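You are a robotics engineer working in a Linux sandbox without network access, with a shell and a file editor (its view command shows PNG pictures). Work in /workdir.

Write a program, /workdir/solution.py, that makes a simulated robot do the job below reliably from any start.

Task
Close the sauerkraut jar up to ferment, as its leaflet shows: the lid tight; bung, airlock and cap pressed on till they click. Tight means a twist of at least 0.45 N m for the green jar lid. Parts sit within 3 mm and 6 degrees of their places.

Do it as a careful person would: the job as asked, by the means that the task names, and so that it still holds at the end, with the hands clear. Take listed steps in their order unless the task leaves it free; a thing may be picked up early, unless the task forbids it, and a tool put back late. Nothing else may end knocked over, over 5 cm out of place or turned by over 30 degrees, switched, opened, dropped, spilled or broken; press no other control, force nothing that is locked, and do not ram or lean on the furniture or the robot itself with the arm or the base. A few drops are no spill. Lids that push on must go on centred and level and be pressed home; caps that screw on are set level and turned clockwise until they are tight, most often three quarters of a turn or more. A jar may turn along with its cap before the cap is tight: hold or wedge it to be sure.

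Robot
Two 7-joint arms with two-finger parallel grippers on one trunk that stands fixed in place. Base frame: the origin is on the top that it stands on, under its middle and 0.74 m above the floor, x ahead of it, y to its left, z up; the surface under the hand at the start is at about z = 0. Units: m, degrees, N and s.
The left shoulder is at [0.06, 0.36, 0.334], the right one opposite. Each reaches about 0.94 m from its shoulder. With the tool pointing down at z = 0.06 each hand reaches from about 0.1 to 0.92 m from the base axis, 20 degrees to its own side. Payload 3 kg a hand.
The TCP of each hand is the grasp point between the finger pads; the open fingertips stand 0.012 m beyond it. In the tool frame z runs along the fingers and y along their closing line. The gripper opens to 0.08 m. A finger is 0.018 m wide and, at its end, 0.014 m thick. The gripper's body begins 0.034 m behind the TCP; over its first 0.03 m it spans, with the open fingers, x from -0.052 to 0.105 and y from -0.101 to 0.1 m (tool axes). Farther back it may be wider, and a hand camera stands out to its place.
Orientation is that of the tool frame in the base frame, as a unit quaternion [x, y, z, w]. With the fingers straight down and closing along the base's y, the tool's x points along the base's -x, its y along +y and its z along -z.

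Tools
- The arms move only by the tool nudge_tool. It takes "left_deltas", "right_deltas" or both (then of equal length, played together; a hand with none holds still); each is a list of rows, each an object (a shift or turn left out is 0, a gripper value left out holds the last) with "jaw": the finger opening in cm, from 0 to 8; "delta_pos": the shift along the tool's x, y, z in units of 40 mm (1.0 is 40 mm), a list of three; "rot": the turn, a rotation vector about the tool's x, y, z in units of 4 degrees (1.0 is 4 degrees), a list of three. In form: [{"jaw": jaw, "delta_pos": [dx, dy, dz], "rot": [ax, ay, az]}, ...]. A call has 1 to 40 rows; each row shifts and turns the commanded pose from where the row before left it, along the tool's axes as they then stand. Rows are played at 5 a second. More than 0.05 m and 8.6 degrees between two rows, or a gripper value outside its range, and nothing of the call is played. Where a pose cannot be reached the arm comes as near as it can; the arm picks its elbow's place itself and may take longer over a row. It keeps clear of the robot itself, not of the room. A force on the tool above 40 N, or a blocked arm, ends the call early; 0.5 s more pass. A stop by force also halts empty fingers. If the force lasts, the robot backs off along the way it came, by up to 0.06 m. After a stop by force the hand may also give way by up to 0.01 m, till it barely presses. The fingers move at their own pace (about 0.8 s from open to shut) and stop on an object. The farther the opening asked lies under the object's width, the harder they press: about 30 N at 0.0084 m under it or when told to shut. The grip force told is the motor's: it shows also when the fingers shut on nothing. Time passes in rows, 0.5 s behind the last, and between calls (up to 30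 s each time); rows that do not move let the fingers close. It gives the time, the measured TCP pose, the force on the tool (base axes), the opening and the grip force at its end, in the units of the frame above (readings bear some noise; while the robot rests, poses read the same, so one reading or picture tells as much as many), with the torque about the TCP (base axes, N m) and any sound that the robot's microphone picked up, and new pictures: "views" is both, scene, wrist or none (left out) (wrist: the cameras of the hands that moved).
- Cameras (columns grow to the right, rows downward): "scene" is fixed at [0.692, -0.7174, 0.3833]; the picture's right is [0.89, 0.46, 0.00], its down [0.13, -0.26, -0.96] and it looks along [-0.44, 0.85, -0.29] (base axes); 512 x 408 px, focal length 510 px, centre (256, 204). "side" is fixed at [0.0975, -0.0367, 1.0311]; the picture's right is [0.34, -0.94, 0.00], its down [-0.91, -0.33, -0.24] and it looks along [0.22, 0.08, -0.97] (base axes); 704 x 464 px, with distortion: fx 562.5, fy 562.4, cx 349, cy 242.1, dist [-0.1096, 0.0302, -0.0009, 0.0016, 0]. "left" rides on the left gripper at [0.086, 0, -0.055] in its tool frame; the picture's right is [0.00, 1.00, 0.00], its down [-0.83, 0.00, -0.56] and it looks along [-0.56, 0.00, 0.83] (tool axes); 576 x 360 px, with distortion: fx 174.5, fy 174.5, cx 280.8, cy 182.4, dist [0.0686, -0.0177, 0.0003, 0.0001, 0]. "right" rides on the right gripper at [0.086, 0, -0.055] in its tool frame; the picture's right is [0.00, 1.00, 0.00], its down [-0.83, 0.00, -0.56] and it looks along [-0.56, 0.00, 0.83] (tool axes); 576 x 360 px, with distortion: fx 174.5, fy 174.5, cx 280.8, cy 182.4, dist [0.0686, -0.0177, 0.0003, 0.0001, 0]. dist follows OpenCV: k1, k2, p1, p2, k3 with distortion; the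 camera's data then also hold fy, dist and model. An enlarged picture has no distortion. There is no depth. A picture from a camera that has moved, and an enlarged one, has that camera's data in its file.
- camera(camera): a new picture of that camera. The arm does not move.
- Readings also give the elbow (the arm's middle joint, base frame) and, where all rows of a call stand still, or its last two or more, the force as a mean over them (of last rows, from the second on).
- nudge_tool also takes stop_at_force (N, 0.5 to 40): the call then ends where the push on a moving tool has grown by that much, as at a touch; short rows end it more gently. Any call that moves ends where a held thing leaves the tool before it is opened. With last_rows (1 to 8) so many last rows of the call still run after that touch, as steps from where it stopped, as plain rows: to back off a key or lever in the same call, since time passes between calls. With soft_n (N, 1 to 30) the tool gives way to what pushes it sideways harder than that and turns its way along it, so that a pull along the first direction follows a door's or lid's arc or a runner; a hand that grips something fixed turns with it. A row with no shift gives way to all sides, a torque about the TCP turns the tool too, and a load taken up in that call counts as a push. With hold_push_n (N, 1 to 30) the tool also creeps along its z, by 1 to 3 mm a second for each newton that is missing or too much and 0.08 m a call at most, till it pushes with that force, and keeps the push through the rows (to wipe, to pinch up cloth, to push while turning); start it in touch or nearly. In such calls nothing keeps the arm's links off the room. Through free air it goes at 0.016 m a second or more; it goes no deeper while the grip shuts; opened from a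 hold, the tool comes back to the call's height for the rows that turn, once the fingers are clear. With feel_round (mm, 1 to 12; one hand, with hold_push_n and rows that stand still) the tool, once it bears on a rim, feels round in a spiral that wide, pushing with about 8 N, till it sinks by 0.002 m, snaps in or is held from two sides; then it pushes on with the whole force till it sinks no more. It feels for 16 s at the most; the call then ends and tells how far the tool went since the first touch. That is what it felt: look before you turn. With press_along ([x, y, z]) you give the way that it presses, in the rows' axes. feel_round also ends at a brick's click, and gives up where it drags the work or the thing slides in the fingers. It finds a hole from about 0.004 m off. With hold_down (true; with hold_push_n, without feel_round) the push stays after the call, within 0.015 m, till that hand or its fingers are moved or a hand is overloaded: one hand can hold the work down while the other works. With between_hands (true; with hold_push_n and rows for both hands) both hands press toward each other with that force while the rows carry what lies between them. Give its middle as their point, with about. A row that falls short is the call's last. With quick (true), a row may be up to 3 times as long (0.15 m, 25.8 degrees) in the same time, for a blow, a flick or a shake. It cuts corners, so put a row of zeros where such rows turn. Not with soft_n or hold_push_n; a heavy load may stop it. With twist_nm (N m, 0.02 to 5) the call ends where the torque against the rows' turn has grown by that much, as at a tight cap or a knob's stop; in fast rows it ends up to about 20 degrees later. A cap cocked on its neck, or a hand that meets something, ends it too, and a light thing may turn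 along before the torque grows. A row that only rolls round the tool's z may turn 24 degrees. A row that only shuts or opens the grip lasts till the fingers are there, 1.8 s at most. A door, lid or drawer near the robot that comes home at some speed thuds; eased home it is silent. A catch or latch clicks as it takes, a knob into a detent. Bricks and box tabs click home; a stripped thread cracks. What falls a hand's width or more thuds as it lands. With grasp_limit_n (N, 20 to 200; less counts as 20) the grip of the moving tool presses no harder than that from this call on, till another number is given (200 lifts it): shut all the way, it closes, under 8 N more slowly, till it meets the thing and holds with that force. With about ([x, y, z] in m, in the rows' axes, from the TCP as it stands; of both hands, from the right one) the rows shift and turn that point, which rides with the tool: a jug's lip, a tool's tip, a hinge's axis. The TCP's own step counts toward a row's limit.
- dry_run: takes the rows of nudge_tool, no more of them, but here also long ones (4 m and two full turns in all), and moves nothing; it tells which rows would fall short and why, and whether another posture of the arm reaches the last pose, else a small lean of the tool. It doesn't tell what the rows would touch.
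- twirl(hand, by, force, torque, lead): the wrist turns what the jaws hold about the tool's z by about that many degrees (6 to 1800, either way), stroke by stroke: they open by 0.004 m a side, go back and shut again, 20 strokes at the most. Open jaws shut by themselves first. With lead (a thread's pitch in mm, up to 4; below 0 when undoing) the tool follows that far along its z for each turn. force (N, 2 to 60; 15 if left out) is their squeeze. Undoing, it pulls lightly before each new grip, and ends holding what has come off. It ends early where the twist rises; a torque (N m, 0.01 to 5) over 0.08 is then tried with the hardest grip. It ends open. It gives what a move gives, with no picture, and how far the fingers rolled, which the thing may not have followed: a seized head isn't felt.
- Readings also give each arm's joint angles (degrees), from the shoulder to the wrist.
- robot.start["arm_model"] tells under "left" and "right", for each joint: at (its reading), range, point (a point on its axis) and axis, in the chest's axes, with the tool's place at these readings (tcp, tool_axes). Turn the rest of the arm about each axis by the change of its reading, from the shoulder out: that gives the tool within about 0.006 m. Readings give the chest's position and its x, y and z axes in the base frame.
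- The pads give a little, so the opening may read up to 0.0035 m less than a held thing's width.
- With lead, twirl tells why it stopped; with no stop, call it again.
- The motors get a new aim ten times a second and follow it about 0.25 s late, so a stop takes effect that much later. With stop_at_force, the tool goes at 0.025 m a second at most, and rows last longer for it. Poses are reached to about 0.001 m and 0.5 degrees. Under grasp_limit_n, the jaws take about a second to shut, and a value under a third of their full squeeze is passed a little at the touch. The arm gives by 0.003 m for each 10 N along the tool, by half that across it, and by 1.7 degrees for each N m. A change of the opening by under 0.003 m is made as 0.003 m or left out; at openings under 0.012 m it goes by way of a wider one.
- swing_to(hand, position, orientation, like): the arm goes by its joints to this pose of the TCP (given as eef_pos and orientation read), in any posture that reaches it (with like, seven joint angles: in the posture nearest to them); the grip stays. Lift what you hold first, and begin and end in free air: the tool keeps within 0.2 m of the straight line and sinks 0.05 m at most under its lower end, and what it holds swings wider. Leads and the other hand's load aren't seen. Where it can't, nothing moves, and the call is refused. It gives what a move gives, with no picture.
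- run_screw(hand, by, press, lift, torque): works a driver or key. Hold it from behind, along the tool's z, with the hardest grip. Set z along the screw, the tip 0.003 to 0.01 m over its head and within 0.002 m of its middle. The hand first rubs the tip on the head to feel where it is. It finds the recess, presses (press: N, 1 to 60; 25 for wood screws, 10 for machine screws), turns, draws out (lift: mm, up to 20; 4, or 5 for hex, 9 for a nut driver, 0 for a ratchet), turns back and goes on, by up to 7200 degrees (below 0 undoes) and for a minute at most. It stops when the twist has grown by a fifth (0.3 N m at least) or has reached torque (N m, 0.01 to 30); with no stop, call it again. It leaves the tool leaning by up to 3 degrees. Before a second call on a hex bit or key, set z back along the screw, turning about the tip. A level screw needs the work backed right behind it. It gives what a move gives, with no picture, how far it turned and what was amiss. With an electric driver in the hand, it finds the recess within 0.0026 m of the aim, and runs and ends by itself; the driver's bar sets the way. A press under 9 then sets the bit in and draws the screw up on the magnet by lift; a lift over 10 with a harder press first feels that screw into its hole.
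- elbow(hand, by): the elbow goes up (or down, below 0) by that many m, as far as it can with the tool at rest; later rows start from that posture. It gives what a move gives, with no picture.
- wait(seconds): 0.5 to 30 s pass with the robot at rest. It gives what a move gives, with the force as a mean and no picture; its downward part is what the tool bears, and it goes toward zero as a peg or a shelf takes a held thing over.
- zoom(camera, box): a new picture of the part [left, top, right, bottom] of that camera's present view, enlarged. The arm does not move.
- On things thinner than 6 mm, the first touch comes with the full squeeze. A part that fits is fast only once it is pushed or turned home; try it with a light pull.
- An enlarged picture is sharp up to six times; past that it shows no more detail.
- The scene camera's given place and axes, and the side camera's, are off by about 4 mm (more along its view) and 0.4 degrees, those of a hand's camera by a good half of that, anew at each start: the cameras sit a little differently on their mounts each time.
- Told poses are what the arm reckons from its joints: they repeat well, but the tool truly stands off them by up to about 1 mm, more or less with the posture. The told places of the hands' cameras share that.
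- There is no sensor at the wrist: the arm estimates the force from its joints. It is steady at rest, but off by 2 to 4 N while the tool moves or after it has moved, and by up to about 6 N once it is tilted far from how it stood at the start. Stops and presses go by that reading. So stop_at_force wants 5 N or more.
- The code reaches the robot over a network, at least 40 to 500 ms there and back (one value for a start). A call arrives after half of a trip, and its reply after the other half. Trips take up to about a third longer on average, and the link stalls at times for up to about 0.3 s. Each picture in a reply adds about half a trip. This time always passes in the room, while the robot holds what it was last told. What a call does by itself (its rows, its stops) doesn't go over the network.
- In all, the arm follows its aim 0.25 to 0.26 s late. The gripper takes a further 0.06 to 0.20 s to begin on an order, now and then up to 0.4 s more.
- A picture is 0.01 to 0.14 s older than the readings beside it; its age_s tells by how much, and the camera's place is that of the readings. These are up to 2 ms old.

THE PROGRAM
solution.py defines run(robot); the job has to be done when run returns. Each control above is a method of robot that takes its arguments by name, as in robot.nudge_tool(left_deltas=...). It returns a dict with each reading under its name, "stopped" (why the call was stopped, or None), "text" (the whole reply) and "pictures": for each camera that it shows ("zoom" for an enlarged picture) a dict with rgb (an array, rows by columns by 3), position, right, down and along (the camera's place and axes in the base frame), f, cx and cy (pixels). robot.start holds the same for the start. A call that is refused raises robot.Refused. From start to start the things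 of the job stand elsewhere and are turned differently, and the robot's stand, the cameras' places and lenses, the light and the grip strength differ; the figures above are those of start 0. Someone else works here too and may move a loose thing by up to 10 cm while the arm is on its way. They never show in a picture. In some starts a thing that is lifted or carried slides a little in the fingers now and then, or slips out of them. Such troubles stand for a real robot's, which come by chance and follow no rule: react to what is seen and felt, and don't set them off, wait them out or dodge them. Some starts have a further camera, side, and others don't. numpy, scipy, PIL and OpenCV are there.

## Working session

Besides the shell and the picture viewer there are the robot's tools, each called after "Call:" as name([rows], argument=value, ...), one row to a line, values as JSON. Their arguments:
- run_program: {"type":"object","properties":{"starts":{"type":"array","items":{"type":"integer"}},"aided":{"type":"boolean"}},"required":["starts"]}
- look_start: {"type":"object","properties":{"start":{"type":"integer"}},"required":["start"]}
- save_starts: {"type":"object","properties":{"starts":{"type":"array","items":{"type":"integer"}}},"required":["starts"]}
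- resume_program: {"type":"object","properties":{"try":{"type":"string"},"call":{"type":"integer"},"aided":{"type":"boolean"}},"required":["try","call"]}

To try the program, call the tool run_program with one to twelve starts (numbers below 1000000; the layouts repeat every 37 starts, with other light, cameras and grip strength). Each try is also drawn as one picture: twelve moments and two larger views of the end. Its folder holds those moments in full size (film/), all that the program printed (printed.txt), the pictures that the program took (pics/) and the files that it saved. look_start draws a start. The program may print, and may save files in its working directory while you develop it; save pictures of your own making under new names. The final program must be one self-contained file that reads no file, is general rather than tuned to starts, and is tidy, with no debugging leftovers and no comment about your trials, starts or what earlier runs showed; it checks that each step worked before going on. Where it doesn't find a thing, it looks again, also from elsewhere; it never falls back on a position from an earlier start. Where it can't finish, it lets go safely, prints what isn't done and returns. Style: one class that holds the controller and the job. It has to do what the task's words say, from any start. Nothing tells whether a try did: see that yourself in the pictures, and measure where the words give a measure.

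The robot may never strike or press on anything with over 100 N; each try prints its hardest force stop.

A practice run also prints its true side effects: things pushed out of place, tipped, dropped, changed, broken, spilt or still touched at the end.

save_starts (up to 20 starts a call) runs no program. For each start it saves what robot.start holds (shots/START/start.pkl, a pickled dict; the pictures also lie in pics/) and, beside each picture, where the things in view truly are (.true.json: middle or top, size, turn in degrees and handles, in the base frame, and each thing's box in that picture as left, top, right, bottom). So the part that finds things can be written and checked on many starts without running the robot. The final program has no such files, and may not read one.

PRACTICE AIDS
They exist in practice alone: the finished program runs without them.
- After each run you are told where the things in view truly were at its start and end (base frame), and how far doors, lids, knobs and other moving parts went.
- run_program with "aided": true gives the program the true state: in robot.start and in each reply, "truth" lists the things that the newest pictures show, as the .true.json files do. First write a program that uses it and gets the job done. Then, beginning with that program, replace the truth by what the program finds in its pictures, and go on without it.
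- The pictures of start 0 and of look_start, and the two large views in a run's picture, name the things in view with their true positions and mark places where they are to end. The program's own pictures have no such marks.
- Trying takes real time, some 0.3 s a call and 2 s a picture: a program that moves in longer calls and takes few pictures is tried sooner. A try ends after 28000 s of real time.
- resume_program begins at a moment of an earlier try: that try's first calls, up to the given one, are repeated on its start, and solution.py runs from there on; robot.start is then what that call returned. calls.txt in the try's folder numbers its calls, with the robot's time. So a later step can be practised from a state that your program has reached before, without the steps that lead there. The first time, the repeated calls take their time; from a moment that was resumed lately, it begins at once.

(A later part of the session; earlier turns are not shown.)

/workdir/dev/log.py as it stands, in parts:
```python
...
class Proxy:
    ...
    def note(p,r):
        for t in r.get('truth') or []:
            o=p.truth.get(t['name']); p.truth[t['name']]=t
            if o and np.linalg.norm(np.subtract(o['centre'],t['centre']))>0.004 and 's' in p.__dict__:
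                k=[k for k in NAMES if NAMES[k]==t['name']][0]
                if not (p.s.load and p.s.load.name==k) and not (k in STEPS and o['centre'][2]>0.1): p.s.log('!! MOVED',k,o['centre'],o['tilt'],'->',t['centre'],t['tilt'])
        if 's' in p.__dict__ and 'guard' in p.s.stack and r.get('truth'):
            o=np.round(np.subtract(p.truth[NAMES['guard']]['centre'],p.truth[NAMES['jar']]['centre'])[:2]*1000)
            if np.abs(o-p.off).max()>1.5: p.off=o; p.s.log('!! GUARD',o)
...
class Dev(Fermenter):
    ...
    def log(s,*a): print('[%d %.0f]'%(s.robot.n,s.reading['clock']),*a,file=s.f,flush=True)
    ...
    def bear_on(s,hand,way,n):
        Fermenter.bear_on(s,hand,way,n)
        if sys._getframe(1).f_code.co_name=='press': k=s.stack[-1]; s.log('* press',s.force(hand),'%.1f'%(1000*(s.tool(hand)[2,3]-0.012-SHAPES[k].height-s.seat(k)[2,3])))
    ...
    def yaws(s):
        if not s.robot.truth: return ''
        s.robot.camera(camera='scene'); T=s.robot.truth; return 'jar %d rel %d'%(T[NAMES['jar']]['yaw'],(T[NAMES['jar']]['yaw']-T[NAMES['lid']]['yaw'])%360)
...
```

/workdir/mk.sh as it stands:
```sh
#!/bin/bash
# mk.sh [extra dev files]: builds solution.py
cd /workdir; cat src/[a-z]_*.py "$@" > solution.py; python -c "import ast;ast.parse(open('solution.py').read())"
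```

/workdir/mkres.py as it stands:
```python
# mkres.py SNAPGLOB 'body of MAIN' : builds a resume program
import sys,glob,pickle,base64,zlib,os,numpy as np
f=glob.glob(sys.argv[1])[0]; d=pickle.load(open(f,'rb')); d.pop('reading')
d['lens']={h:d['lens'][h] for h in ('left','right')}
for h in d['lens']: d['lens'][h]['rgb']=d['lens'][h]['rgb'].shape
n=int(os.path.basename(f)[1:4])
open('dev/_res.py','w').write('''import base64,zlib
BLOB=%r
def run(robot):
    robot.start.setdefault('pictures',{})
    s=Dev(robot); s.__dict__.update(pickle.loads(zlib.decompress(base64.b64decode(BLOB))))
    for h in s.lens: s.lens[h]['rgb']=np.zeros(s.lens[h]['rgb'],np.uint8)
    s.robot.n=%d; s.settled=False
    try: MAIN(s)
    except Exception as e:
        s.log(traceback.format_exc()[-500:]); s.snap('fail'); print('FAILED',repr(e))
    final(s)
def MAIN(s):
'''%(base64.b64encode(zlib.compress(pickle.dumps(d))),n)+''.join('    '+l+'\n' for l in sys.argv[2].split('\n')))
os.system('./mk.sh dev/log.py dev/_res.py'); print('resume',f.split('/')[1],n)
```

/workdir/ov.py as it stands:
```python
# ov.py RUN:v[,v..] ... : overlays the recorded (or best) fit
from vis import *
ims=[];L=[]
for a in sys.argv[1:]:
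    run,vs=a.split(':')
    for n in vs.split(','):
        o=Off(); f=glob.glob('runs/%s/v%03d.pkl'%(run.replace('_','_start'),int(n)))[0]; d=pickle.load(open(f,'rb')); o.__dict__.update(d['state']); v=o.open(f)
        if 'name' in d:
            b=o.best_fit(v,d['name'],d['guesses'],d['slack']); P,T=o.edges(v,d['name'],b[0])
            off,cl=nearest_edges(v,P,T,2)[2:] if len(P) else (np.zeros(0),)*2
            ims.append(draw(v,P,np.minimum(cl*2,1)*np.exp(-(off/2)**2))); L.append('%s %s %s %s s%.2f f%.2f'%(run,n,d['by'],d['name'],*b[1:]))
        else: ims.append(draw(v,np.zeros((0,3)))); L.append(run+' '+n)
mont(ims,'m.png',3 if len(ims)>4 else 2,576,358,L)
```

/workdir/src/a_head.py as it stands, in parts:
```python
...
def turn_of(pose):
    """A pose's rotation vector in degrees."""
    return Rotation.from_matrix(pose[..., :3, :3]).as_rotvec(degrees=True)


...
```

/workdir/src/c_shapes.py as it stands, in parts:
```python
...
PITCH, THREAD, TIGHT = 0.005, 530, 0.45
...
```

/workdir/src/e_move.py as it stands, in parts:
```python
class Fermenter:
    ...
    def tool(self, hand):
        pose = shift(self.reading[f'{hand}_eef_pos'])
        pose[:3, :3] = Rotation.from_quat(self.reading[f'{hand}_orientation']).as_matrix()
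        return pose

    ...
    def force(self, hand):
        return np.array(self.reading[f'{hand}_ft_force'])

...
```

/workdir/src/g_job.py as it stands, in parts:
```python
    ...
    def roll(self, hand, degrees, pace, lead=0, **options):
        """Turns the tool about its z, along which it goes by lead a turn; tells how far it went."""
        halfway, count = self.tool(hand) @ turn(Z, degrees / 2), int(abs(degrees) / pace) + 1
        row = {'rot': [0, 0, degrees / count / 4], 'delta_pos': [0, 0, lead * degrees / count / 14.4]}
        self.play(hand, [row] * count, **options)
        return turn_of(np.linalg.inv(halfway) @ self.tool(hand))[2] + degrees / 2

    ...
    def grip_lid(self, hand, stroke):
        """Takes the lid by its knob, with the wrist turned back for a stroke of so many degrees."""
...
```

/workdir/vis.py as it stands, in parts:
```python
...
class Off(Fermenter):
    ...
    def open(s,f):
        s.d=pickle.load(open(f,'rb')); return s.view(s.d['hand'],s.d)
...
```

Call:
run_program(starts=[1,3,4], aided=true)

```text
start 1: the program ran to its end; ended at 816 s after 636 calls; force stops 64, the hardest at 59 N; side effects: none; picture: runs/046_start1/film.png
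truly, at the start (base frame, m): sauerkraut jar middle [0.284, 0.055, 0.059], turned 57.0 degrees; cabbage guard middle [0.196, 0.396, 0.027], turned 123.0 degrees; stoneware weight middle [0.227, 0.227, 0.024], turned -106.0 degrees; jar seal middle [0.318, 0.462, 0.011], turned -14.0 degrees; airlock bell middle [0.264, -0.099, 0.027], turned -46.0 degrees; green jar lid middle [0.369, 0.242, 0.028], turned -88.0 degrees; rubber bung middle [0.394, -0.231, 0.013], turned 81.0 degrees; airlock body middle [0.361, -0.117, 0.027], turned -62.0 degrees; airlock cap middle [0.221, -0.205, 0.013], turned 57.0 degrees; fermenting jar leaflet middle [0.566, 0.097, 0.133], turned -93.0 degrees; airlock board middle [0.305, -0.14, 0.017], turned -90.0 degrees
truly, at the end (base frame, m): sauerkraut jar middle [0.325, 0.0, 0.059], turned -54.0 degrees; cabbage guard middle [0.325, 0.0, 0.097], turned -46.0 degrees; stoneware weight middle [0.324, -0.001, 0.098], turned 143.0 degrees; jar seal middle [0.324, -0.001, 0.117], turned -161.0 degrees; airlock bell middle [0.325, 0.0, 0.182], turned -46.0 degrees; green jar lid middle [0.325, 0.0, 0.123], turned -35.0 degrees; rubber bung middle [0.325, 0.0, 0.141], turned 22.0 degrees; airlock body middle [0.325, 0.0, 0.172], turned -66.0 degrees; airlock cap middle [0.325, 0.0, 0.207], turned 11.0 degrees
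['the bung has slipped out of the fingers', 'the body does not go down to its seat']

start 3: the program ran to its end; ended at 1111 s after 807 calls; force stops 1, the hardest at 71 N; side effects: none; picture: runs/046_start3/film.png
truly, at the start (base frame, m): sauerkraut jar middle [0.411, -0.015, 0.059], turned 161.0 degrees; cabbage guard middle [0.384, 0.36, 0.025], turned 83.0 degrees; stoneware weight middle [0.234, 0.184, 0.022], turned 102.0 degrees; jar seal middle [0.515, 0.379, 0.011], turned -23.0 degrees; airlock bell middle [0.316, -0.283, 0.018], turned -165.0 degrees; green jar lid middle [0.438, 0.176, 0.028], turned -4.0 degrees; rubber bung middle [0.292, -0.215, 0.022], turned 138.0 degrees; airlock body middle [0.292, -0.086, 0.021], turned 132.0 degrees; airlock cap middle [0.401, -0.129, 0.016], turned 103.0 degrees; fermenting jar leaflet middle [0.622, -0.087, 0.133], turned -95.0 degrees; jar parts board middle [0.368, 0.225, 0.005], turned -90.0 degrees; airlock board middle [0.355, -0.19, 0.017], turned -90.0 degrees
truly, at the end (base frame, m): sauerkraut jar middle [0.411, -0.015, 0.059], turned 138.0 degrees; cabbage guard middle [0.41, -0.015, 0.097], turned -27.0 degrees; stoneware weight middle [0.41, -0.015, 0.098], turned -5.0 degrees; jar seal middle [0.41, -0.016, 0.117], turned -139.0 degrees; airlock bell middle [0.408, -0.015, 0.182], turned 6.0 degrees; green jar lid middle [0.411, -0.015, 0.123], turned 123.0 degrees; rubber bung middle [0.411, -0.015, 0.141], turned -81.0 degrees; airlock body middle [0.411, -0.015, 0.172], turned 155.0 degrees; airlock cap middle [0.401, -0.129, 0.016], turned 103.0 degrees
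Not done: bell, cap; the bell cannot be made out.
['the bell does not sit right', 'the bell is not where it was', 'the bell cannot be made out', 'the bell cannot be made out', 'the bell cannot be made out', 'the bell cannot be made out', 'the bell cannot be made out', 'the bell cannot be made out']

start 4: the program ran to its end; ended at 598 s after 449 calls; force stops 1, the hardest at 40 N; side effects: none; picture: runs/046_start4/film.png
truly, at the start (base frame, m): sauerkraut jar middle [0.345, -0.045, 0.059], turned 122.0 degrees; cabbage guard middle [0.227, 0.281, 0.027], turned 14.0 degrees; stoneware weight middle [0.258, 0.135, 0.024], turned -94.0 degrees; jar seal middle [0.406, 0.283, 0.015], turned -28.0 degrees; airlock bell middle [0.409, -0.222, 0.01], turned -89.0 degrees; green jar lid middle [0.383, 0.129, 0.028], turned -94.0 degrees; rubber bung middle [0.264, -0.33, 0.013], turned -9.0 degrees; airlock body middle [0.292, -0.183, 0.027], turned 136.0 degrees; airlock cap middle [0.216, -0.158, 0.011], turned -81.0 degrees; fermenting jar leaflet middle [0.584, -0.068, 0.133], turned -91.0 degrees; airlock board middle [0.305, -0.24, 0.017], turned -90.0 degrees; jar parts board middle [0.327, 0.193, 0.005], turned -94.0 degrees
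truly, at the end (base frame, m): sauerkraut jar middle [0.346, -0.045, 0.059], turned 113.0 degrees; cabbage guard middle [0.346, -0.045, 0.097], turned -105.0 degrees; stoneware weight middle [0.345, -0.046, 0.098], turned -133.0 degrees; jar seal middle [0.345, -0.045, 0.117], turned -93.0 degrees; airlock bell middle [0.348, -0.045, 0.182], turned 29.0 degrees; green jar lid middle [0.346, -0.045, 0.123], turned 46.0 degrees; rubber bung middle [0.346, -0.045, 0.142], turned -111.0 degrees; airlock body middle [0.346, -0.045, 0.172], turned -43.0 degrees; airlock cap middle [0.346, -0.045, 0.207], turned 48.0 degrees
['the left arm does not swing there', 'the left arm does not swing there', 'the left arm does not swing there', 'the left arm does not swing there', 'the left arm does not swing there', 'the left arm does not swing there']
```

```bash
cd /workdir; ./lg 046_start1 230 | grep -v " v[0-9]" | grep -v "stop_at_force': 6" | awk '!/stopped in row [123] /||n++<6' | cut -c1-230 | head -120
```

```text
/workdir/runs/046_start1
[29 25] === add guard
[37 41] take guard left tcp [-0.8  2.9 34.6] tilt -60 open 0.024 [  7.7   3.5 -17.  162.2  -3.   74.3  -2. ]
[46 55] held 0.0111 31.3
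[49 58]   in hand moved [-0.5  0.6  0.4] [-0.  -0.1 -0.1]
[52 67] * let go [ 0.9 -0.1  0.1]
[53 67] !! GUARD [-2.  0.]
[59 75] * off seat guard True [1.9 0.2 0.3]
[59 75] now guard [-2  1 98] t0
[59 75] === add weight
[63 81] take weight right tcp [ 0. -0. 24.] tilt 0 open 0.038 [ 50.5  32.   24.  113.6 -19.7  38.2 -38. ]
[74 105] held 0.0252 36.7
[78 108]   in hand moved [-0.2  0.8  0.3] [ 0.5  0.3 -0. ]
[82 117] * let go [0.4 0.3 0.2]
[83 117] !! GUARD [0. 1.]
[89 123] * off seat weight True [0.8 0.5 0.3]
[89 123] now guard [ 0  1 97] t0 weight [ 1  1 98] t0
[89 123] === add seal
[95 134] take seal left tcp [41.6  0.4 12. ] tilt 0 open 0.0205 [ -14.5   -1.8   -2.8  168.4   22.8   16.5 -128. ]
[103 146] held 0.0078 36.8
[106 150]   in hand moved [-0.1  0.6  0.4] [ 0.  -0.2 -0. ]
[110 155] * let go [0.7 7.2 0.1]
[117 161] * off seat seal True [0.7 4.2 1.5]
[125 173] * press [-0.5  2.4 24.2] 0.6
[128 176] now guard [-1  1 97] t0 weight [ 0  0 98] t0 seal [  0   0 117] t0
[128 176] === add lid
[131 180] take lid left tcp [ 0.  -0.  34.4] tilt 0 open 0.0592 [  16.6   -7.4    4.7  168.7    1.1   18.9 -110. ]
[139 193] held 0.0464 37.2
[143 196]   in hand moved [0.6 0.1 0.1] [ 0.1  0.2 -0. ]
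[147 202] * let go [0.4 7.5 0.2]
[154 208] * off seat lid True [0.1 7.  0.5]
[155 208] * grip lid 530 jar 57 rel 155
[167 228] * off seat lid True [0.2 3.2 1.1]
[168 228] * grip lid 260 jar 57 rel 65
[180 250] * off seat lid True [ 0.2 -0.6  1.1]
[181 250] * grip lid 0 jar 50 rel 318
[209 280]     left {} stopped in row 2  hand): the force on the tool passed its limit a F [-0.6 -0.9  0.1] T [0.48, 0.03, 0.08] at [285.1  53.1 139.2]
[211 283]     left {} stopped in row 3  hand): the force on the tool passed its limit a F [ 2.9 -1.5 -0.3] T [0.07, 0.01, 0.08] at [286.   51.1 139.1]
[217 289]     left {} stopped in row 2  hand): the force on the tool passed its limit a F [-3.9  3.6  9.2] T [0.65, -0.86, 0.04] at [285.8  50.  139.1]
[222 295]     left {} stopped in row 2  hand): the force on the tool passed its limit a F [1.4 1.  0. ] T [0.33, -0.21, 0.04] at [285.8  49.1 139.2]
[224 297]     left {} stopped in row 3  hand): the force on the tool passed its limit a F [-1.5 -1.8  0.4] T [0.29, -0.19, 0.18] at [286.1  48.  139.2]
[229 303]     left {} stopped in row 2  hand): the force on the tool passed its limit a F [ 0.5 -2.9 -0.3] T [0.28, 0.11, 0.02] at [287.1  47.1 139.1]
[457 563] * TWIST True 92 4/1 2/2 -7/0 2/0 -8/3 -10/3 10/2 5/6 8/6 55/18 15/2 9/0 33/29 7/0 11/5 6/0 -3/4 -18/0 39/30 64/23 74/32 94/32 z 139.1 jar -53 rel 340
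[464 570] * off seat lid True [ 0.2 -1.4  0.5]
[464 570] now guard [ 1  0 97] t0 weight [ 0 -1 98] t0 lid [  0   0 123] t0
[464 570] === add bung
[470 581] take bung right tcp [-0.  0. 25.] tilt 0 open 0.0378 [ -4.7   0.5  25.5 163.8  -1.4  15.4 -32. ]
[478 594] * TROUBLE Trouble('the bung has slipped out of the fingers') 
[479 594] !! MOVED bung [0.394, -0.231, 0.037] 0 -> [0.394, -0.231, 0.013] 0
[481 598] === add bung
[484 600] take bung right tcp [-0. -0. 25.] tilt 0 open 0.0378 [-69.6  13.5  80.8 161.4 -40.   20.7 -86. ]
[492 616] held 0.0191 9.3
[497 622]   in hand moved [ 0.9 -0.3 -0.7] [ 0.5  0.1 -0. ]
[501 628] * let go [ 0.8 12.3  0.3]
[508 633] * off seat bung True [ 0.9 11.7  0.5]
[516 645]     right {}  ['heard: snap'] F [ 0.2 -6.  15.4] T [-0.02, 0.31, -0.19] at [324.9  -1.6 166. ]
[516 645] * press [ 0.2 -6.  15.4] 0.3
[519 650] now guard [ 0  0 97] t0 weight [-1 -1 98] t0 bung [  0   0 142] t0
[519 650] === add body
[522 652] take body left tcp [-5.7  1.8 42.5] tilt 60 open 0.047799999999999995 [ 49.2  32.8  18.5 109.3 -43.4  65.4 -62. ]
[533 675] held 0.0353 21.3
[537 680]   in hand moved [-0.3 -0.2 -0.9] [-0.4 -7.6  0.7]
[547 691] * TROUBLE Trouble('the body does not go down to its seat') 
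[548 693] === add body
[551 695]   in hand moved [-0.5  0.4  1.2] [ 0.4  8.4 -0.7]
[555 703] * let go [0.3 1.  0.2]
[562 709] * off seat body True [0.6 1.1 0.5]
[567 718]     left {}  ['heard: snap'] F [-1.1  3.2 17.7] T [0.23, 0.18, -0.18] at [325.1  -0.2 221.2]
[567 718] * press [-1.1  3.2 17.7] -0.1
[570 722] now guard [ 0  0 97] t0 weight [-1 -1 98] t0 body [ -1   0 172] t0
[570 722] === add bell
[576 732] take bell right tcp [-0. -0. 37.] tilt 0 open 0.033 [ 32.6  -8.4  22.  168.6   8.8  19.2 -44. ]
[584 747] held 0.0204 18.2
[588 751]   in hand moved [-0.3  0.3 -0.6] [-0.   0.1 -0. ]
[592 758] * let go [ 0.2 21.1  0.1]
[599 763] * off seat bell True [ 1.5 -0.6  3. ]
[599 763] now guard [ 0  0 97] t0 weight [-1 -1 98] t0 bell [  0   0 182] t0
[599 763] === add cap
[603 770] take cap right tcp [-2.  -2.2 17. ] tilt 45 open 0.054000000000000006 [  65.5   -5.8  -18.6  167.6  -10.9   47.7 -164. ]
[611 783] held 0.0409 18.1
[615 787]   in hand moved [ 0.5  0.2 -0.7] [ 0.2 -0.2 -0.2]
[619 793] * let go [0.5 1.  0.1]
[626 799] * off seat cap True [0.6 0.4 0.3]
[630 807]     right {}  ['heard: snap'] F [-0.7 -4.4 11.6] T [-0.26, 0.28, 0.25] at [325.6   0.4 225.1]
[630 807] * press [-0.7 -4.4 11.6] -0.5
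[633 811] now guard [ 0  0 97] t0 weight [-1 -1 98] t0 cap [  0   0 207] t0
[636 816] FINAL guard [ 0  0 97] t0 weight [-1 -1 98] t0 seal [ -1  -1 117] t0 lid [  0   0 123] t0 bung [  0   0 141] t0 body [  0   0 172] t0 bell [  0   0 182] t0 cap [  0   0 207] t0
```

```bash
cd /workdir; grep -h -E "TWIST|grip lid|off seat lid" runs/046_start[34]/log.txt | cut -c1-250; ./lg 046_start3 230 | sed -n '/add body/,$p' | grep -v "stop_at_force': 6" | head -40;  ./lg 046_start4 260 | grep -v " v[0-9]" | grep -E "take|TROUBLE|refused|limit" | head -40
```

```text
[150 195] * off seat lid True [0.2 7.2 0.3]
[151 195] * grip lid 530 jar 161 rel 189
[163 215] * off seat lid True [0.1 2.7 0.2]
[164 215] * grip lid 260 jar 161 rel 99
[176 236] * off seat lid True [ 0.1 -0.7  0.2]
[177 236] * grip lid 0 jar 154 rel 352
[225 286] * TWIST True 31 0/31 12/1 11/25 -7/27 0/28 6/28 -1/29 4/29 13/28 4/28 5/28 15/28 38/29 46/29 48/29 62/29 62/29 44/29 68/28 54/28 50/28 68/29 z 139.1 jar 139 rel 15
[232 292] * off seat lid True [ 0.3 -0.7  0.1]
[208 290] * off seat lid True [0.1 6.9 0.7]
[209 290] * grip lid 530 jar 122 rel 240
[221 310] * off seat lid True [0.  2.9 0.3]
[222 310] * grip lid 260 jar 122 rel 150
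[234 331] * off seat lid True [ 0.2 -0.6  0.2]
[235 331] * grip lid 0 jar 117 rel 45
[263 361] * TWIST True 15 15/31 4/30 3/29 6/29 3/30 2/30 -3/30 -4/28 -15/27 14/27 54/27 71/27 45/27 70/26 67/27 z 139.2 jar 114 rel 66
[270 367] * off seat lid True [ 0.1 -1.   0.2]
[281 361] === add body
[285 365] v60 inspect body OK sup 0.78 fill 0.84 at [291.3 -86.8  21.3] tilt 74.8 err [-0.7 -0.8  0.3] 75 0.9s
[289 372] v61 check_host bung OK sup 0.87 fill 0.60 at [410.4 -16.6 142.7] tilt 0.1 err [-0.6 -1.6  0.7] 0 0.1s
[289 372] take body right tcp [ 0. -0. 67.] tilt -90 open 0.047799999999999995 [ 86.4  -0.7 -34.3 160.5 -36.8  34.4  10. ]
[293 377] v62 take body OK sup 0.77 fill 0.85 at [290.7 -86.6  21.7] tilt 74.8 err [-1.3 -0.6  0.7] 75 0.1s
[298 387] held 0.0344 19.8
[302 392] v63 check_load body OK sup 0.71 fill 0.60 at [410.6 -17.9 220.3] tilt 0.5 err [-1.4  0.1  0.3] 1 0.3s
[302 392]   in hand moved [-1.7  0.7  0.4] [ 0.  -0.1  0.5]
[305 399] * let go [0.7 6.  0.2]
[313 408] v64 check_host bung OK sup 0.65 fill 0.60 at [409.6 -15.8 142.5] tilt 0.1 err [-1.4 -0.8  0.5] 1 0.1s
[314 408] v65 seen_on_seat body OK sup 0.73 fill 0.60 at [409.9 -16.3 174.2] tilt 0.5 err [-1.1 -0.3  1.2] 1 0.1s
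[314 408] * off seat body True [0.3 1.7 0.6]
[320 418]     right {}  ['heard: snap'] F [-3.7 -2.8 20.2] T [-0.24, -0.05, -0.18] at [409.7 -15.1 221.5]
[320 418] * press [-3.7 -2.8 20.2] -0.5
[323 422] now guard [-1  0 97] t0 weight [-1  0 98] t0 body [  0   0 172] t0
[323 422] === add bell
[327 428] v66 inspect bell OK sup 0.95 fill 0.58 at [ 316.2 -284.1   17.2] tilt 0.3 err [ 0.2 -1.1 -0.8] 0 0.5s
[327 428] take bell right tcp [ 0. -0. 37.] tilt 0 open 0.033 [-39.1  15.9  64.8 151.  146.5 -26.2 -38. ]
[331 436] v67 take bell OK sup 0.88 fill -0.54 at [ 317.2 -283.    17. ] tilt 0.8 err [ 1.2  0.  -1. ] 0 0.1s
[336 445] held 0.0202 19.1
[336 445]    refused swing_to right [-10.4  -0.9  42.5 135.5  80.3  12.6 -36.4] it found no way there; nothing moved
[344 454] v68 check_load bell OK sup 0.99 fill 0.60 at [408.4 -18.8 255.8] tilt 0.2 err [-1.6  0.2  0.8] 0 0.2s
[344 454]   in hand moved [3.6 0.6 1. ] [0.2 0.  0. ]
[345 454] v69 check_host body OK sup 0.68 fill 0.60 at [409.6 -16.  172.9] tilt 0.4 err [-1.4 -1.   0.9] 0 0.1s
[348 461] * let go [ 0.4 19.6  0.3]
[354 467] v70 check_host body OK sup 0.74 fill 0.60 at [409.7 -16.2 172.9] tilt 0.3 err [-1.3 -1.2  0.9] 0 0.1s
[355 467] v71 seen_on_seat bell OK sup 0.87 fill 0.60 at [407.6 -15.3 182. ] tilt 8.2 err [-1.4 -0.3 -0. ] 9 0.1s
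[355 467] * off seat bell True [ 0.4 -0.7  8. ]
[355 467] * TROUBLE Trouble('the bell does not sit right') 
[355 467] === add bell
[358 470] v72 inspect bell OK sup 0.81 fill 0.11 at [406.7  -2.6 174.1] tilt 90.3 err [-2.3 12.4 -7.9] 9 0.5s
[358 470] * LAY ANEW bell
[358 470] take bell right tcp [-5.2 -3.  19.5] tilt 90 open 0.026000000000000002 [  30.3    8.2   25.   120.9  -27.8   73.6 -128. ]
[361 504] v73 take bell NO sup 0.31 fill -0.39 at [404.  -23.6 174.3] tilt 90.9 err [-5.  -8.6 -7.7] 8 0.1s
[361 504] * TROUBLE Trouble('the bell is not where it was') 
[361 504] === add bell
[364 506] v74 inspect bell NO sup 0.49 fill -0.13 at [382.6  -2.8 165.5] tilt 89.4 err [-26.4  12.2 -16.5] 8 0.5s
[388 540] v84 inspect bell NO sup 0.44 fill -0.94 at [451.1 -27.2 150.9] tilt 179.0 err [ 43.1 -12.2 -31.1] 4 0.5s
[416 582] v94 inspect bell NO sup 0.43 fill -0.97 at [428.6  21.1 150.1] tilt 5.8 err [ 20.6  36.1 -31.9] 6 0.5s
[421 586] * TROUBLE Trouble('the bell cannot be made out') 
[37 37] take guard left tcp [-0.   0.  26.9] tilt 30 open 0.024 [  89.8  -51.5  -85.5  169.7  -53.9   74.  -140. ]
[37 37]    refused swing_to left [  89.8  -51.5  -85.5  169.7  -53.9   74.  -140. ] it found no way there; nothing moved
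[39 42]    refused swing_to left [  89.8  -51.5  -85.5  169.7  -53.9   74.  -140. ] it found no way there; nothing moved
[41 44]    refused swing_to left [  89.8  -51.5  -85.5  169.7  -53.9   74.  -140. ] it found no way there; nothing moved
[46 48]    refused swing_to left [  89.2  -48.9  -84.   169.9  -51.9   72.1 -141.2] it found no way there; nothing moved
[46 48] * TROUBLE Trouble('the left arm does not swing there') 
[49 52] take guard left tcp [-0.   0.  26.9] tilt 30 open 0.024 [  81.3  -78.1  -94.9  168.8  -65.    89.7 -116. ]
[50 56]    refused swing_to left [  81.3  -78.1  -94.9  168.8  -65.    89.7 -116. ] it found no way there; nothing moved
[52 58]    refused swing_to left [  81.3  -78.1  -94.9  168.8  -65.    89.7 -116. ] it found no way there; nothing moved
[52 58]    refused swing_to left [  76.4  -69.   -85.6  168.5  -56.7   85.7 -123.7] it found no way there; nothing moved
[52 58] * TROUBLE Trouble('the left arm does not swing there') 
[55 62] take guard left tcp [ 0.  -0.  26.9] tilt 30 open 0.024 [  99.7  -76.6  -90.4  168.3  -71.   101.6 -146. ]
[55 62]    refused swing_to left [  99.7  -76.6  -90.4  168.3  -71.   101.6 -146. ] it found no way there; nothing moved
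[57 67]    refused swing_to left [  99.7  -76.6  -90.4  168.3  -71.   101.6 -146. ] it found no way there; nothing moved
[58 68]    refused swing_to left [  92.6  -68.2  -81.6  167.9  -62.5   96.6 -150.1] it found no way there; nothing moved
[58 68] * TROUBLE Trouble('the left arm does not swing there') 
[61 71] take guard left tcp [-0.   0.  26.9] tilt 30 open 0.024 [ -88.8   54.2   93.6  169.2  -55.9   77.  -140. ]
[63 78]    refused swing_to left [ -88.8   54.2   93.6  169.2  -55.9   77.  -140. ] it found no way there; nothing moved
[65 81]    refused swing_to left [ -88.8   54.2   93.6  169.2  -55.9   77.  -140. ] it found no way there; nothing moved
[65 81]    refused swing_to left [ -83.4   47.6   91.6  166.5  -52.2   80.7 -145.3] it found no way there; nothing moved
[65 81] * TROUBLE Trouble('the left arm does not swing there') 
[70 87] take guard left tcp [-0.   0.  26.9] tilt 30 open 0.024 [ -93.    83.4   85.1  167.3  -68.    98.3 -122. ]
[71 91]    refused swing_to left [ -29.8    8.5   39.   158.1  -15.6   99.7 -152.2] it found no way there; nothing moved
[73 94]    refused swing_to left [ -37.7   17.3   45.9  158.4  -20.6  101.2 -148.7] it found no way there; nothing moved
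[73 94]    refused swing_to left [ -28.1    7.3   37.3  158.   -15.    99.7 -152.5] it found no way there; nothing moved
[73 94] * TROUBLE Trouble('the left arm does not swing there') 
[79 103] take guard left tcp [ 2.7  1.2 28.9] tilt -45 open 0.024 [ 39.4  -3.  -20.2 164.    6.   63.3   4. ]
[106 143] take weight left tcp [-0.  0. 24.] tilt 0 open 0.038 [-65.   37.8  93.2 167.6 -70.8  39.8 -62. ]
[108 150]    refused swing_to left [-65.   37.8  93.2 167.6 -70.8  39.8 -62. ] it found no way there; nothing moved
[110 153]    refused swing_to left [-65.   37.8  93.2 167.6 -70.8  39.8 -62. ] it found no way there; nothing moved
[110 153]    refused swing_to left [-60.3  34.   90.2 164.3 -64.7  43.1 -70.7] it found no way there; nothing moved
[110 153] * TROUBLE Trouble('the left arm does not swing there') 
[115 160] take weight right tcp [ 0.  0. 24.] tilt 0 open 0.038 [ 36.2  23.2  30.5 129.8 -21.4  32.3 -56. ]
[147 214] take seal left tcp [26.9 31.7 14. ] tilt 0 open 0.0205 [ -1.3   3.3   7.8 160.3  -2.   16.7 -32. ]
[185 262] take lid left tcp [-0.  -0.  34.4] tilt 0 open 0.0592 [ 17.    1.6  18.2 156.9  -1.8  21.5 -56. ]
[276 378] take bung right tcp [ 0. -0. 25.] tilt 0 open 0.0378 [  71.7    8.1  -72.8  161.1 -154.5  -18.4  -26. ]
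[285 396]     right {} stopped in row 1  hand): the force on the tool passed its limit  F [-0.2  1.4 -2.3] T [-0.21, -0.02, -0.12] at [ 262.8 -331.    25. ]
[317 439] take body right tcp [-3.   0.2 32. ] tilt 60 open 0.047799999999999995 [ -9.8   2.2  48.2 156.5  -6.9  52.1  -2. ]
[356 495] take bell right tcp [-5.9 -1.  37. ] tilt 75 open 0.033 [ 26.6   9.4  -6.6 148.3   9.1  35.9  10. ]
[388 540] take cap right tcp [ 0.  0. 13.] tilt 0 open 0.054000000000000006 [ 77.8  12.9  -3.3 152.9 145.5 -22.5 -38. ]
```

```bash
cd /workdir; python ov.py 046_3:69,71,72,73 ; grep -h -E "seen_on_seat bell|check_load bell|let go|FINAL" runs/046_start[14]/log.txt | tail -30 | cut -c1-200 | grep -A3 -B0 "check_load bell"; grep FINAL runs/046_start[134]/log.txt
```

```text
[588 751] v69 check_load bell OK sup 0.99 fill 0.60 at [323.9   1.4 255.9] tilt 0.3 err [-0.1 -0.6 -0.1] 0 0.2s
[592 758] * let go [ 0.2 21.1  0.1]
[599 763] v72 seen_on_seat bell OK sup 0.77 fill 0.60 at [326.   -1.3 180.9] tilt 3.1 err [ 1.  -1.3 -1.1] 0 0.1s
[619 793] * let go [0.5 1.  0.1]
--
[372 521] v74 check_load bell OK sup 0.80 fill 0.60 at [344.4 -46.1 256.3] tilt 1.1 err [-0.6 -1.1  0.3] 2 0.3s
[376 528] * let go [ 0.9 22.   0.2]
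[384 536] v77 seen_on_seat bell OK sup 0.84 fill 0.60 at [346.8 -45.9 181. ] tilt 0.4 err [-1.2 -0.9 -1. ] 0 0.1s
[412 576] * let go [0.7 1.  0.3]
runs/046_start1/log.txt:[636 816] FINAL guard [ 0  0 97] t0 weight [-1 -1 98] t0 seal [ -1  -1 117] t0 lid [  0   0 123] t0 bung [  0   0 141] t0 body [  0   0 172] t0 bell [  0   0 182] t0 cap [  0   0 207] t0
runs/046_start3/log.txt:[805 1111] FINAL guard [-1  0 97] t0 weight [-1  0 98] t0 seal [ -1  -1 117] t0 lid [  0   0 123] t0 bung [  0   0 141] t0 body [  0   0 172] t0 bell [ -3   0 182] t7 cap [ -10 -114   16] t0
runs/046_start4/log.txt:[429 598] FINAL guard [ 0  0 97] t0 weight [-1 -1 98] t0 seal [ -1   0 117] t0 lid [  0   0 123] t0 bung [  0   0 142] t0 body [  0   0 172] t0 bell [  2   0 182] t0 cap [  0   0 207] t0
```

View /workdir/m.png

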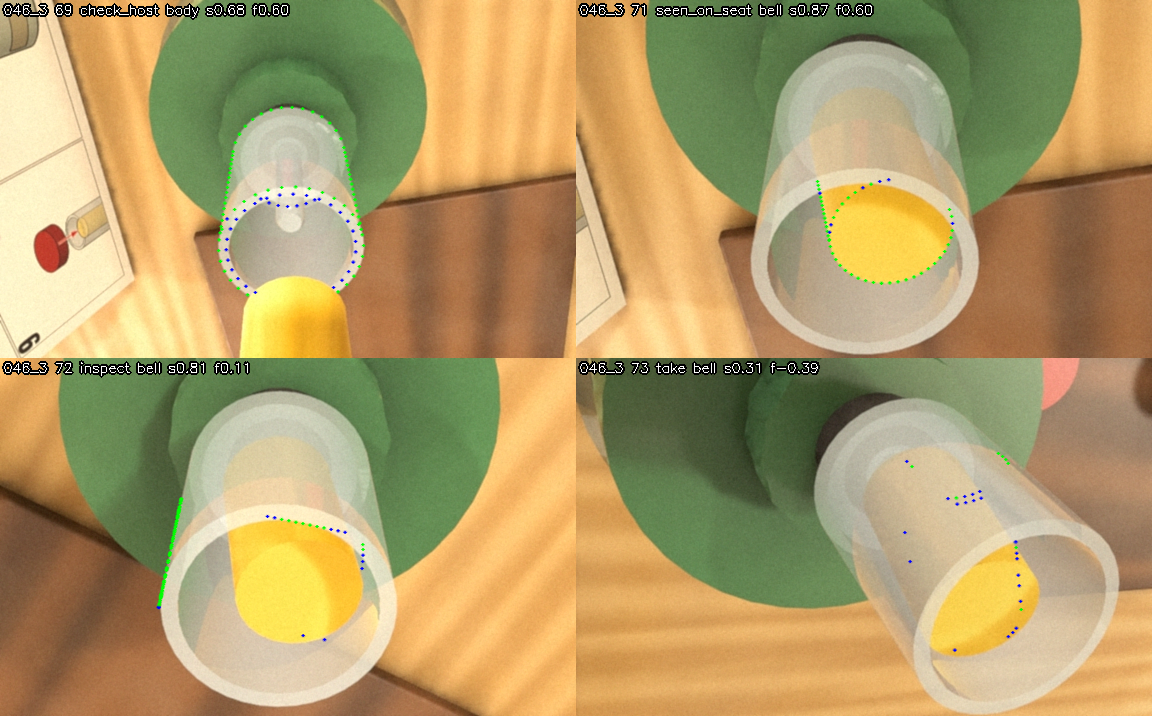

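```bash
cd /workdir; grep -h -B1 -A1 "passed its limit" runs/046_start[34]/log.txt | cut -c1-250; sed -n '178,200p' runs/046_start3/calls.txt | cut -c1-200; grep "passed its limit" runs/046_start1/log.txt | awk '{print $1}' | tr '\n' ' '; grep -h -E "stops so far" runs/046_start3/*.txt | head -3
```

```text
[177 236] * grip lid 0 jar 154 rel 352
[198 261]    nudge_tool left {} stopped in row 2 (left hand): the force on the tool passed its limit a [] F [-2.   0.2  1.9] T [0.21, -0.2, 0.12] at [411.  -14.6 139.6]
[225 286] * TWIST True 31 0/31 12/1 11/25 -7/27 0/28 6/28 -1/29 4/29 13/28 4/28 5/28 15/28 38/29 46/29 48/29 62/29 62/29 44/29 68/28 54/28 50/28 68/29 z 139.1 jar 139 rel 15
--
[281 389] v61 take bung OK sup 0.80 fill 0.63 at [ 263.5 -331.1   12.7] tilt 0.3 err [-0.5 -1.1 -0.3] 0 0.1s
[285 396]    nudge_tool right {} stopped in row 1 (right hand): the force on the tool passed its limit  [] F [-0.2  1.4 -2.3] T [-0.21, -0.02, -0.12] at [ 262.8 -331.    25. ]
[286 398] held 0.0196 10.7
178 238.9 s nudge_tool
179 240.1 s nudge_tool
180 241.9 s nudge_tool
181 243.6 s nudge_tool
182 244.3 s nudge_tool
183 245.5 s nudge_tool
184 246.7 s nudge_tool
185 247.9 s nudge_tool
186 249.1 s nudge_tool
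187 250.2 s nudge_tool
188 251.2 s nudge_tool
189 252.2 s nudge_tool
190 253.2 s nudge_tool
191 254.2 s nudge_tool
192 255.2 s nudge_tool
193 255.9 s nudge_tool
194 256.9 s nudge_tool
195 257.9 s nudge_tool
196 258.9 s nudge_tool
197 259.9 s nudge_tool
198 261.1 s nudge_tool
199 262.3 s nudge_tool
200 263.5 s nudge_tool
[209 [211 [217 [222 [224 [229 [233 [238 [240 [245 [249 [253 [255 [259 [261 [266 [271 [275 [278 [281 [283 [287 [289 [293 [296 [299 [303 [306 [311 [314 [317 [320 [323 [326 [329 [332 [336 [341 [345 [347 [351 [353 [357 [360 [363 [369 [374 [377 [380 [384 [388 [391 [396 [399 [403 [408 [411 [416 [421 [427 [433 [438 [443 [447 
```

```bash
cd /workdir; cat > mksnap.py <<'E'
# mksnap.py RUN vN CALL : makes a snapshot from the state of a view
import sys,glob,pickle
run='runs/'+sys.argv[1]; d=pickle.load(open(sorted(glob.glob(run+'/s*_add_*.pkl'))[0],'rb')); v=pickle.load(open(run+'/v%03d.pkl'%int(sys.argv[2]),'rb'))
d.update(v['state'])
if v.get('result') is not None and v['name'] in d['poses']: d['poses'][v['name']]=v['result']
pickle.dump(d,open(run+'/s%03d_x.pkl'%int(sys.argv[3]),'wb'))
E
grep -E "^\[(17[89]|18[01]) " runs/046_start1/log.txt | cut -c1-150; sed -n 176,184p runs/046_start1/calls.txt
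```

```text
[179 250] v47 check_host jar OK sup 0.68 fill 0.60 at [284.1  53.9  59.7] tilt 0.8 err [-0.9  0.9  0.7] 0 0.1s
[180 250] v48 seen_on_seat lid OK sup 0.91 fill 0.60 at [284.5  53.7 123.6] tilt 0.4 err [-0.5  0.7 -0.4] 0 0.2s
[180 250] * off seat lid True [ 0.2 -0.6  1.1]
[181 250] * grip lid 0 jar 50 rel 318
176 247.7 s nudge_tool
177 248.4 s nudge_tool
178 249.5 s wait
179 249.5 s zoom
180 249.8 s zoom
181 250.1 s camera
182 252.7 s nudge_tool
183 253.8 s nudge_tool
184 255.6 s nudge_tool
```

```bash
cd /workdir; python mksnap.py 046_start1 48 181; cat > /tmp/m.txt <<'E'
h='left'; s.hand=h
s.grip_lid(h,160)
s.roll(h,35,4,PITCH); s.log('low',s.force(h),s.reading[h+'_torque'],s.yaws())
t0=s.tool(h); cmd=0
def rec(tag):
    s.log(tag,'cmd %.1f lag %.2f'%(cmd,cmd-turn_of(np.linalg.inv(t0)@s.tool(h))[2]),'F',s.force(h),'T',s.reading[h+'_torque'],(s.tool(h)-t0)[:3,3]*1000,'STOP' if s.reading['stopped'] else '')
for push in (12,18,23,27):
    s.bear_on(h,-Z,push); rec('push %d'%push)
    for i in range(7):
        s.roll(h,0.8,2,PITCH); cmd+=0.8; rec('  roll')
        if s.reading['stopped']: break
    s.log(s.yaws())
    if s.reading['stopped']: break
E
python mkres.py 'runs/046_start1/s181_x.pkl' "$(cat /tmp/m.txt)"
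```

```text
resume 046_start1 181
```

Call:
resume_program(try="046_start1", call=181, aided=true)

```text
start 1: the program ran to its end; ended at 274 s after 25 calls; force stops 1, the hardest at 40 N; side effects: kraut lid is still touched; picture: runs/047_start1/film.png
truly, at the start (base frame, m): sauerkraut jar middle [0.284, 0.055, 0.059], turned 57.0 degrees; cabbage guard middle [0.196, 0.396, 0.027], turned 123.0 degrees; stoneware weight middle [0.227, 0.227, 0.024], turned -106.0 degrees; jar seal middle [0.318, 0.462, 0.011], turned -14.0 degrees; airlock bell middle [0.264, -0.099, 0.027], turned -46.0 degrees; green jar lid middle [0.369, 0.242, 0.028], turned -88.0 degrees; rubber bung middle [0.394, -0.231, 0.013], turned 81.0 degrees; airlock body middle [0.361, -0.117, 0.027], turned -62.0 degrees; airlock cap middle [0.221, -0.205, 0.013], turned 57.0 degrees; fermenting jar leaflet middle [0.566, 0.097, 0.133], turned -93.0 degrees; airlock board middle [0.305, -0.14, 0.017], turned -90.0 degrees
truly, at the end (base frame, m): sauerkraut jar middle [0.285, 0.052, 0.059], turned 33.0 degrees; cabbage guard middle [0.285, 0.052, 0.097], turned 41.0 degrees; stoneware weight middle [0.285, 0.052, 0.098], turned -130.0 degrees; jar seal middle [0.285, 0.052, 0.117], turned -74.0 degrees; airlock bell middle [0.264, -0.099, 0.027], turned -46.0 degrees; green jar lid middle [0.285, 0.052, 0.123], turned 52.0 degrees; rubber bung middle [0.394, -0.231, 0.013], turned 81.0 degrees; airlock body middle [0.361, -0.117, 0.027], turned -62.0 degrees; airlock cap middle [0.221, -0.205, 0.013], turned 57.0 degrees; airlock board middle [0.305, -0.14, 0.017], turned -90.0 degrees; fermenting jar leaflet middle [0.566, 0.097, 0.133], turned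 -93.0 degrees; jar parts board middle [0.307, 0.3, 0.005], turned -88.0 degrees
```

```bash
cd /workdir; ./lg 047 170 | grep -v "stopped in"
```

```text
/workdir/runs/047_start1
[182 250] * grip lid 0 jar 50 rel 318
[189 261] low [ 0.9 -1.2  2.1] [0.38, 0.03, 0.42] jar 41 rel 340
[190 262] push 12 cmd 0.0 lag -0.21 F [-5.6  6.  18.6] T [0.34, -0.36, 0.02] [-0.1 -0.4  0. ] 
[191 263]   roll cmd 0.8 lag 0.08 F [-2.4  3.1 11.3] T [0.46, -0.05, 0.46] [ 0.2 -0.3  0. ] 
[192 264]   roll cmd 1.6 lag -0.25 F [-3.2  5.5 19.6] T [0.68, -0.7, -0.18] [ 0.2 -0.9  0. ] 
[193 264]   roll cmd 2.4 lag 0.04 F [-1.3 -1.7  7.4] T [0.44, 0.22, 0.1] [ 0.  -1.1  0. ] 
[194 265]   roll cmd 3.2 lag -0.04 F [-4.7  3.6 19.1] T [0.44, -0.39, -0.08] [-0.1 -1.2  0. ] 
[195 266]   roll cmd 4.0 lag -0.21 F [-0.8 -2.2  5. ] T [0.54, -0.25, 0.27] [-0.2 -1.1  0. ] 
[196 267]   roll cmd 4.8 lag -0.29 F [-3.  -0.8 10.4] T [0.44, -0.5, 0.09] [-0.6 -1.1 -0.1] 
[197 268]   roll cmd 5.6 lag 0.00 F [-0.3 -2.6  7.7] T [0.67, -0.03, 0.16] [-0.7 -0.9 -0.1] 
[198 268] jar 36 rel 341
[200 270] push 18 cmd 5.6 lag 0.00 F [-6.1  3.7 21.4] T [0.52, -0.25, 0.32] [-0.5 -1.2 -0.1] 
[201 271]   roll cmd 6.4 lag 0.19 F [-4.8  3.5 19.4] T [0.65, -0.56, 0.07] [-0.2 -1.2 -0.1] 
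[202 271]   roll cmd 7.2 lag 0.22 F [-5.2  2.4 18.5] T [0.35, -0.43, 0.04] [ 0.3 -1.3  0.1] 
[203 272]   roll cmd 8.0 lag 0.25 F [-7.   7.  29.4] T [0.67, -0.56, -0.06] [ 0.6 -1.2  0.1] 
[204 273]   roll cmd 8.8 lag -0.08 F [ 1.2 -1.5  0. ] T [0.32, 0.34, 0.13] [ 0.3 -1.6  0.1] STOP
[205 273] jar 33 rel 341
[206 273] FINAL guard [ 0  0 97] t0 weight [ 1  0 98] t0 seal [  0   0 117] t0 lid [  0   0 124] t0 bung [ 109 -283   13] t0 body [  76 -169   27] t90 bell [ -21 -151   2
```

```bash
cd /workdir; cat > /tmp/m.txt <<'E'
h='left'; s.hand=h
s.poses['lid'][2,3]+=0.005
s.grip_lid(h,160)
s.roll(h,35,4,PITCH); s.log('low',s.force(h),s.reading[h+'_torque'],s.yaws())
t0=s.tool(h); cmd=0; s.log(t0[:3,3]*1000)
def rec(tag):
    s.log(tag,'%.1f lag %.2f'%(cmd,cmd-turn_of(np.linalg.inv(t0)@s.tool(h))[2]),s.force(h),s.reading[h+'_torque'],(s.tool(h)-t0)[:3,3]*1000,'STOP' if s.reading['stopped'] else '')
for push in (12,18,23,27,30):
    s.bear_on(h,-Z,push); rec('push %d'%push)
    for i in range(5):
        s.roll(h,0.8,2,PITCH); cmd+=0.8; rec('  ')
        if s.reading['stopped']: break
    s.log(s.yaws())
    if s.reading['stopped']: break
E
python mkres.py 'runs/046_start1/s181_x.pkl' "$(cat /tmp/m.txt)"
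```

```text
resume 046_start1 181
```

Call:
resume_program(try="046_start1", call=181, aided=true)

```text
start 1: the program crashed; ended at 250 s after 2 calls; force stops 0; side effects: none; picture: runs/048_start1/film.png
truly, at the start (base frame, m): sauerkraut jar middle [0.284, 0.055, 0.059], turned 57.0 degrees; cabbage guard middle [0.196, 0.396, 0.027], turned 123.0 degrees; stoneware weight middle [0.227, 0.227, 0.024], turned -106.0 degrees; jar seal middle [0.318, 0.462, 0.011], turned -14.0 degrees; airlock bell middle [0.264, -0.099, 0.027], turned -46.0 degrees; green jar lid middle [0.369, 0.242, 0.028], turned -88.0 degrees; rubber bung middle [0.394, -0.231, 0.013], turned 81.0 degrees; airlock body middle [0.361, -0.117, 0.027], turned -62.0 degrees; airlock cap middle [0.221, -0.205, 0.013], turned 57.0 degrees; fermenting jar leaflet middle [0.566, 0.097, 0.133], turned -93.0 degrees; airlock board middle [0.305, -0.14, 0.017], turned -90.0 degrees
truly, at the end (base frame, m): sauerkraut jar middle [0.285, 0.053, 0.059], turned 50.0 degrees; stoneware weight middle [0.285, 0.053, 0.098], turned -113.0 degrees; airlock bell middle [0.264, -0.099, 0.027], turned -46.0 degrees; green jar lid middle [0.285, 0.053, 0.124], turned 92.0 degrees; rubber bung middle [0.394, -0.231, 0.013], turned 81.0 degrees; airlock body middle [0.361, -0.117, 0.027], turned -62.0 degrees; airlock cap middle [0.221, -0.205, 0.013], turned 57.0 degrees; airlock board middle [0.305, -0.14, 0.017], turned -90.0 degrees; fermenting jar leaflet middle [0.566, 0.097, 0.133], turned -93.0 degrees; jar parts board middle [0.307, 0.3, 0.005], turned -88.0 degrees
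FAILED KeyError('cabbage guard')
Traceback (most recent call last):
  File "solution.py", line 1530, in run
    final(s)
    ~~~~~^^^
  File "solution.py", line 1516, in final
    if pic: s.robot.camera(camera='scene')
            ~~~~~~~~~~~~~~^^^^^^^^^^^^^^^^
  File "solution.py", line 1447, in f
    p.n+=1; p.note(r); return r
            ~~~~~~^^^
  File "solution.py", line 1441, in note
    o=np.round(np.subtract(p.truth[NAMES['guard']]['centre'],p.truth[NAMES['jar']]['centre'])[:2]*1000)
                           ~~~~~~~^^^^^^^^^^^^^^^^
KeyError: 'cabbage guard'
```

```bash
cd /workdir; ./lg 048 130 | grep -v "stopped in" | cut -d' ' -f3-
```

```text
/workdir/runs/048_start1
  s.robot.camera(camera='scene'); T=s.robot.truth; return 'jar %d rel %d'%(T[NAMES['jar']]['yaw'],(T[NAMES['jar']]['yaw'
  ~~~~~~~~~~~~~~^^^^^^^^^^^^^^^^
File "solution.py", line 1447, in f
  p.n+=1; p.note(r); return r
          ~~~~~~^^^
File "solution.py", line 1441, in note
  o=np.round(np.subtract(p.truth[NAMES['guard']]['centre'],p.truth[NAMES['jar']]['centre'])[:2]*1000)
                         ~~~~~~~^^^^^^^^^^^^^^^^
guard'
```

```bash
cd /workdir; sed -i "s/if 's' in p.__dict__ and 'guard' in p.s.stack and r.get('truth'):/if 's' in p.__dict__ and 'guard' in p.s.stack and r.get('truth') and NAMES['guard'] in p.truth:/" dev/log.py; python mkres.py 'runs/046_start1/s181_x.pkl' "$(cat /tmp/m.txt)"
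```

```text
resume 046_start1 181
```

Call:
resume_program(try="046_start1", call=181, aided=true)

```text
start 1: the program ran to its end; ended at 281 s after 35 calls; force stops 1, the hardest at 50 N; side effects: kraut lid is still touched; picture: runs/049_start1/film.png
truly, at the start (base frame, m): sauerkraut jar middle [0.284, 0.055, 0.059], turned 57.0 degrees; cabbage guard middle [0.196, 0.396, 0.027], turned 123.0 degrees; stoneware weight middle [0.227, 0.227, 0.024], turned -106.0 degrees; jar seal middle [0.318, 0.462, 0.011], turned -14.0 degrees; airlock bell middle [0.264, -0.099, 0.027], turned -46.0 degrees; green jar lid middle [0.369, 0.242, 0.028], turned -88.0 degrees; rubber bung middle [0.394, -0.231, 0.013], turned 81.0 degrees; airlock body middle [0.361, -0.117, 0.027], turned -62.0 degrees; airlock cap middle [0.221, -0.205, 0.013], turned 57.0 degrees; fermenting jar leaflet middle [0.566, 0.097, 0.133], turned -93.0 degrees; airlock board middle [0.305, -0.14, 0.017], turned -90.0 degrees
truly, at the end (base frame, m): sauerkraut jar middle [0.285, 0.051, 0.059], turned 29.0 degrees; stoneware weight middle [0.285, 0.05, 0.098], turned -134.0 degrees; airlock bell middle [0.264, -0.099, 0.027], turned -46.0 degrees; green jar lid middle [0.285, 0.051, 0.124], turned 50.0 degrees; rubber bung middle [0.394, -0.231, 0.013], turned 81.0 degrees; airlock body middle [0.361, -0.117, 0.027], turned -62.0 degrees; airlock cap middle [0.221, -0.205, 0.013], turned 57.0 degrees; airlock board middle [0.305, -0.14, 0.017], turned -90.0 degrees; fermenting jar leaflet middle [0.566, 0.097, 0.133], turned -93.0 degrees; jar parts board middle [0.307, 0.3, 0.005], turned -88.0 degrees
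```

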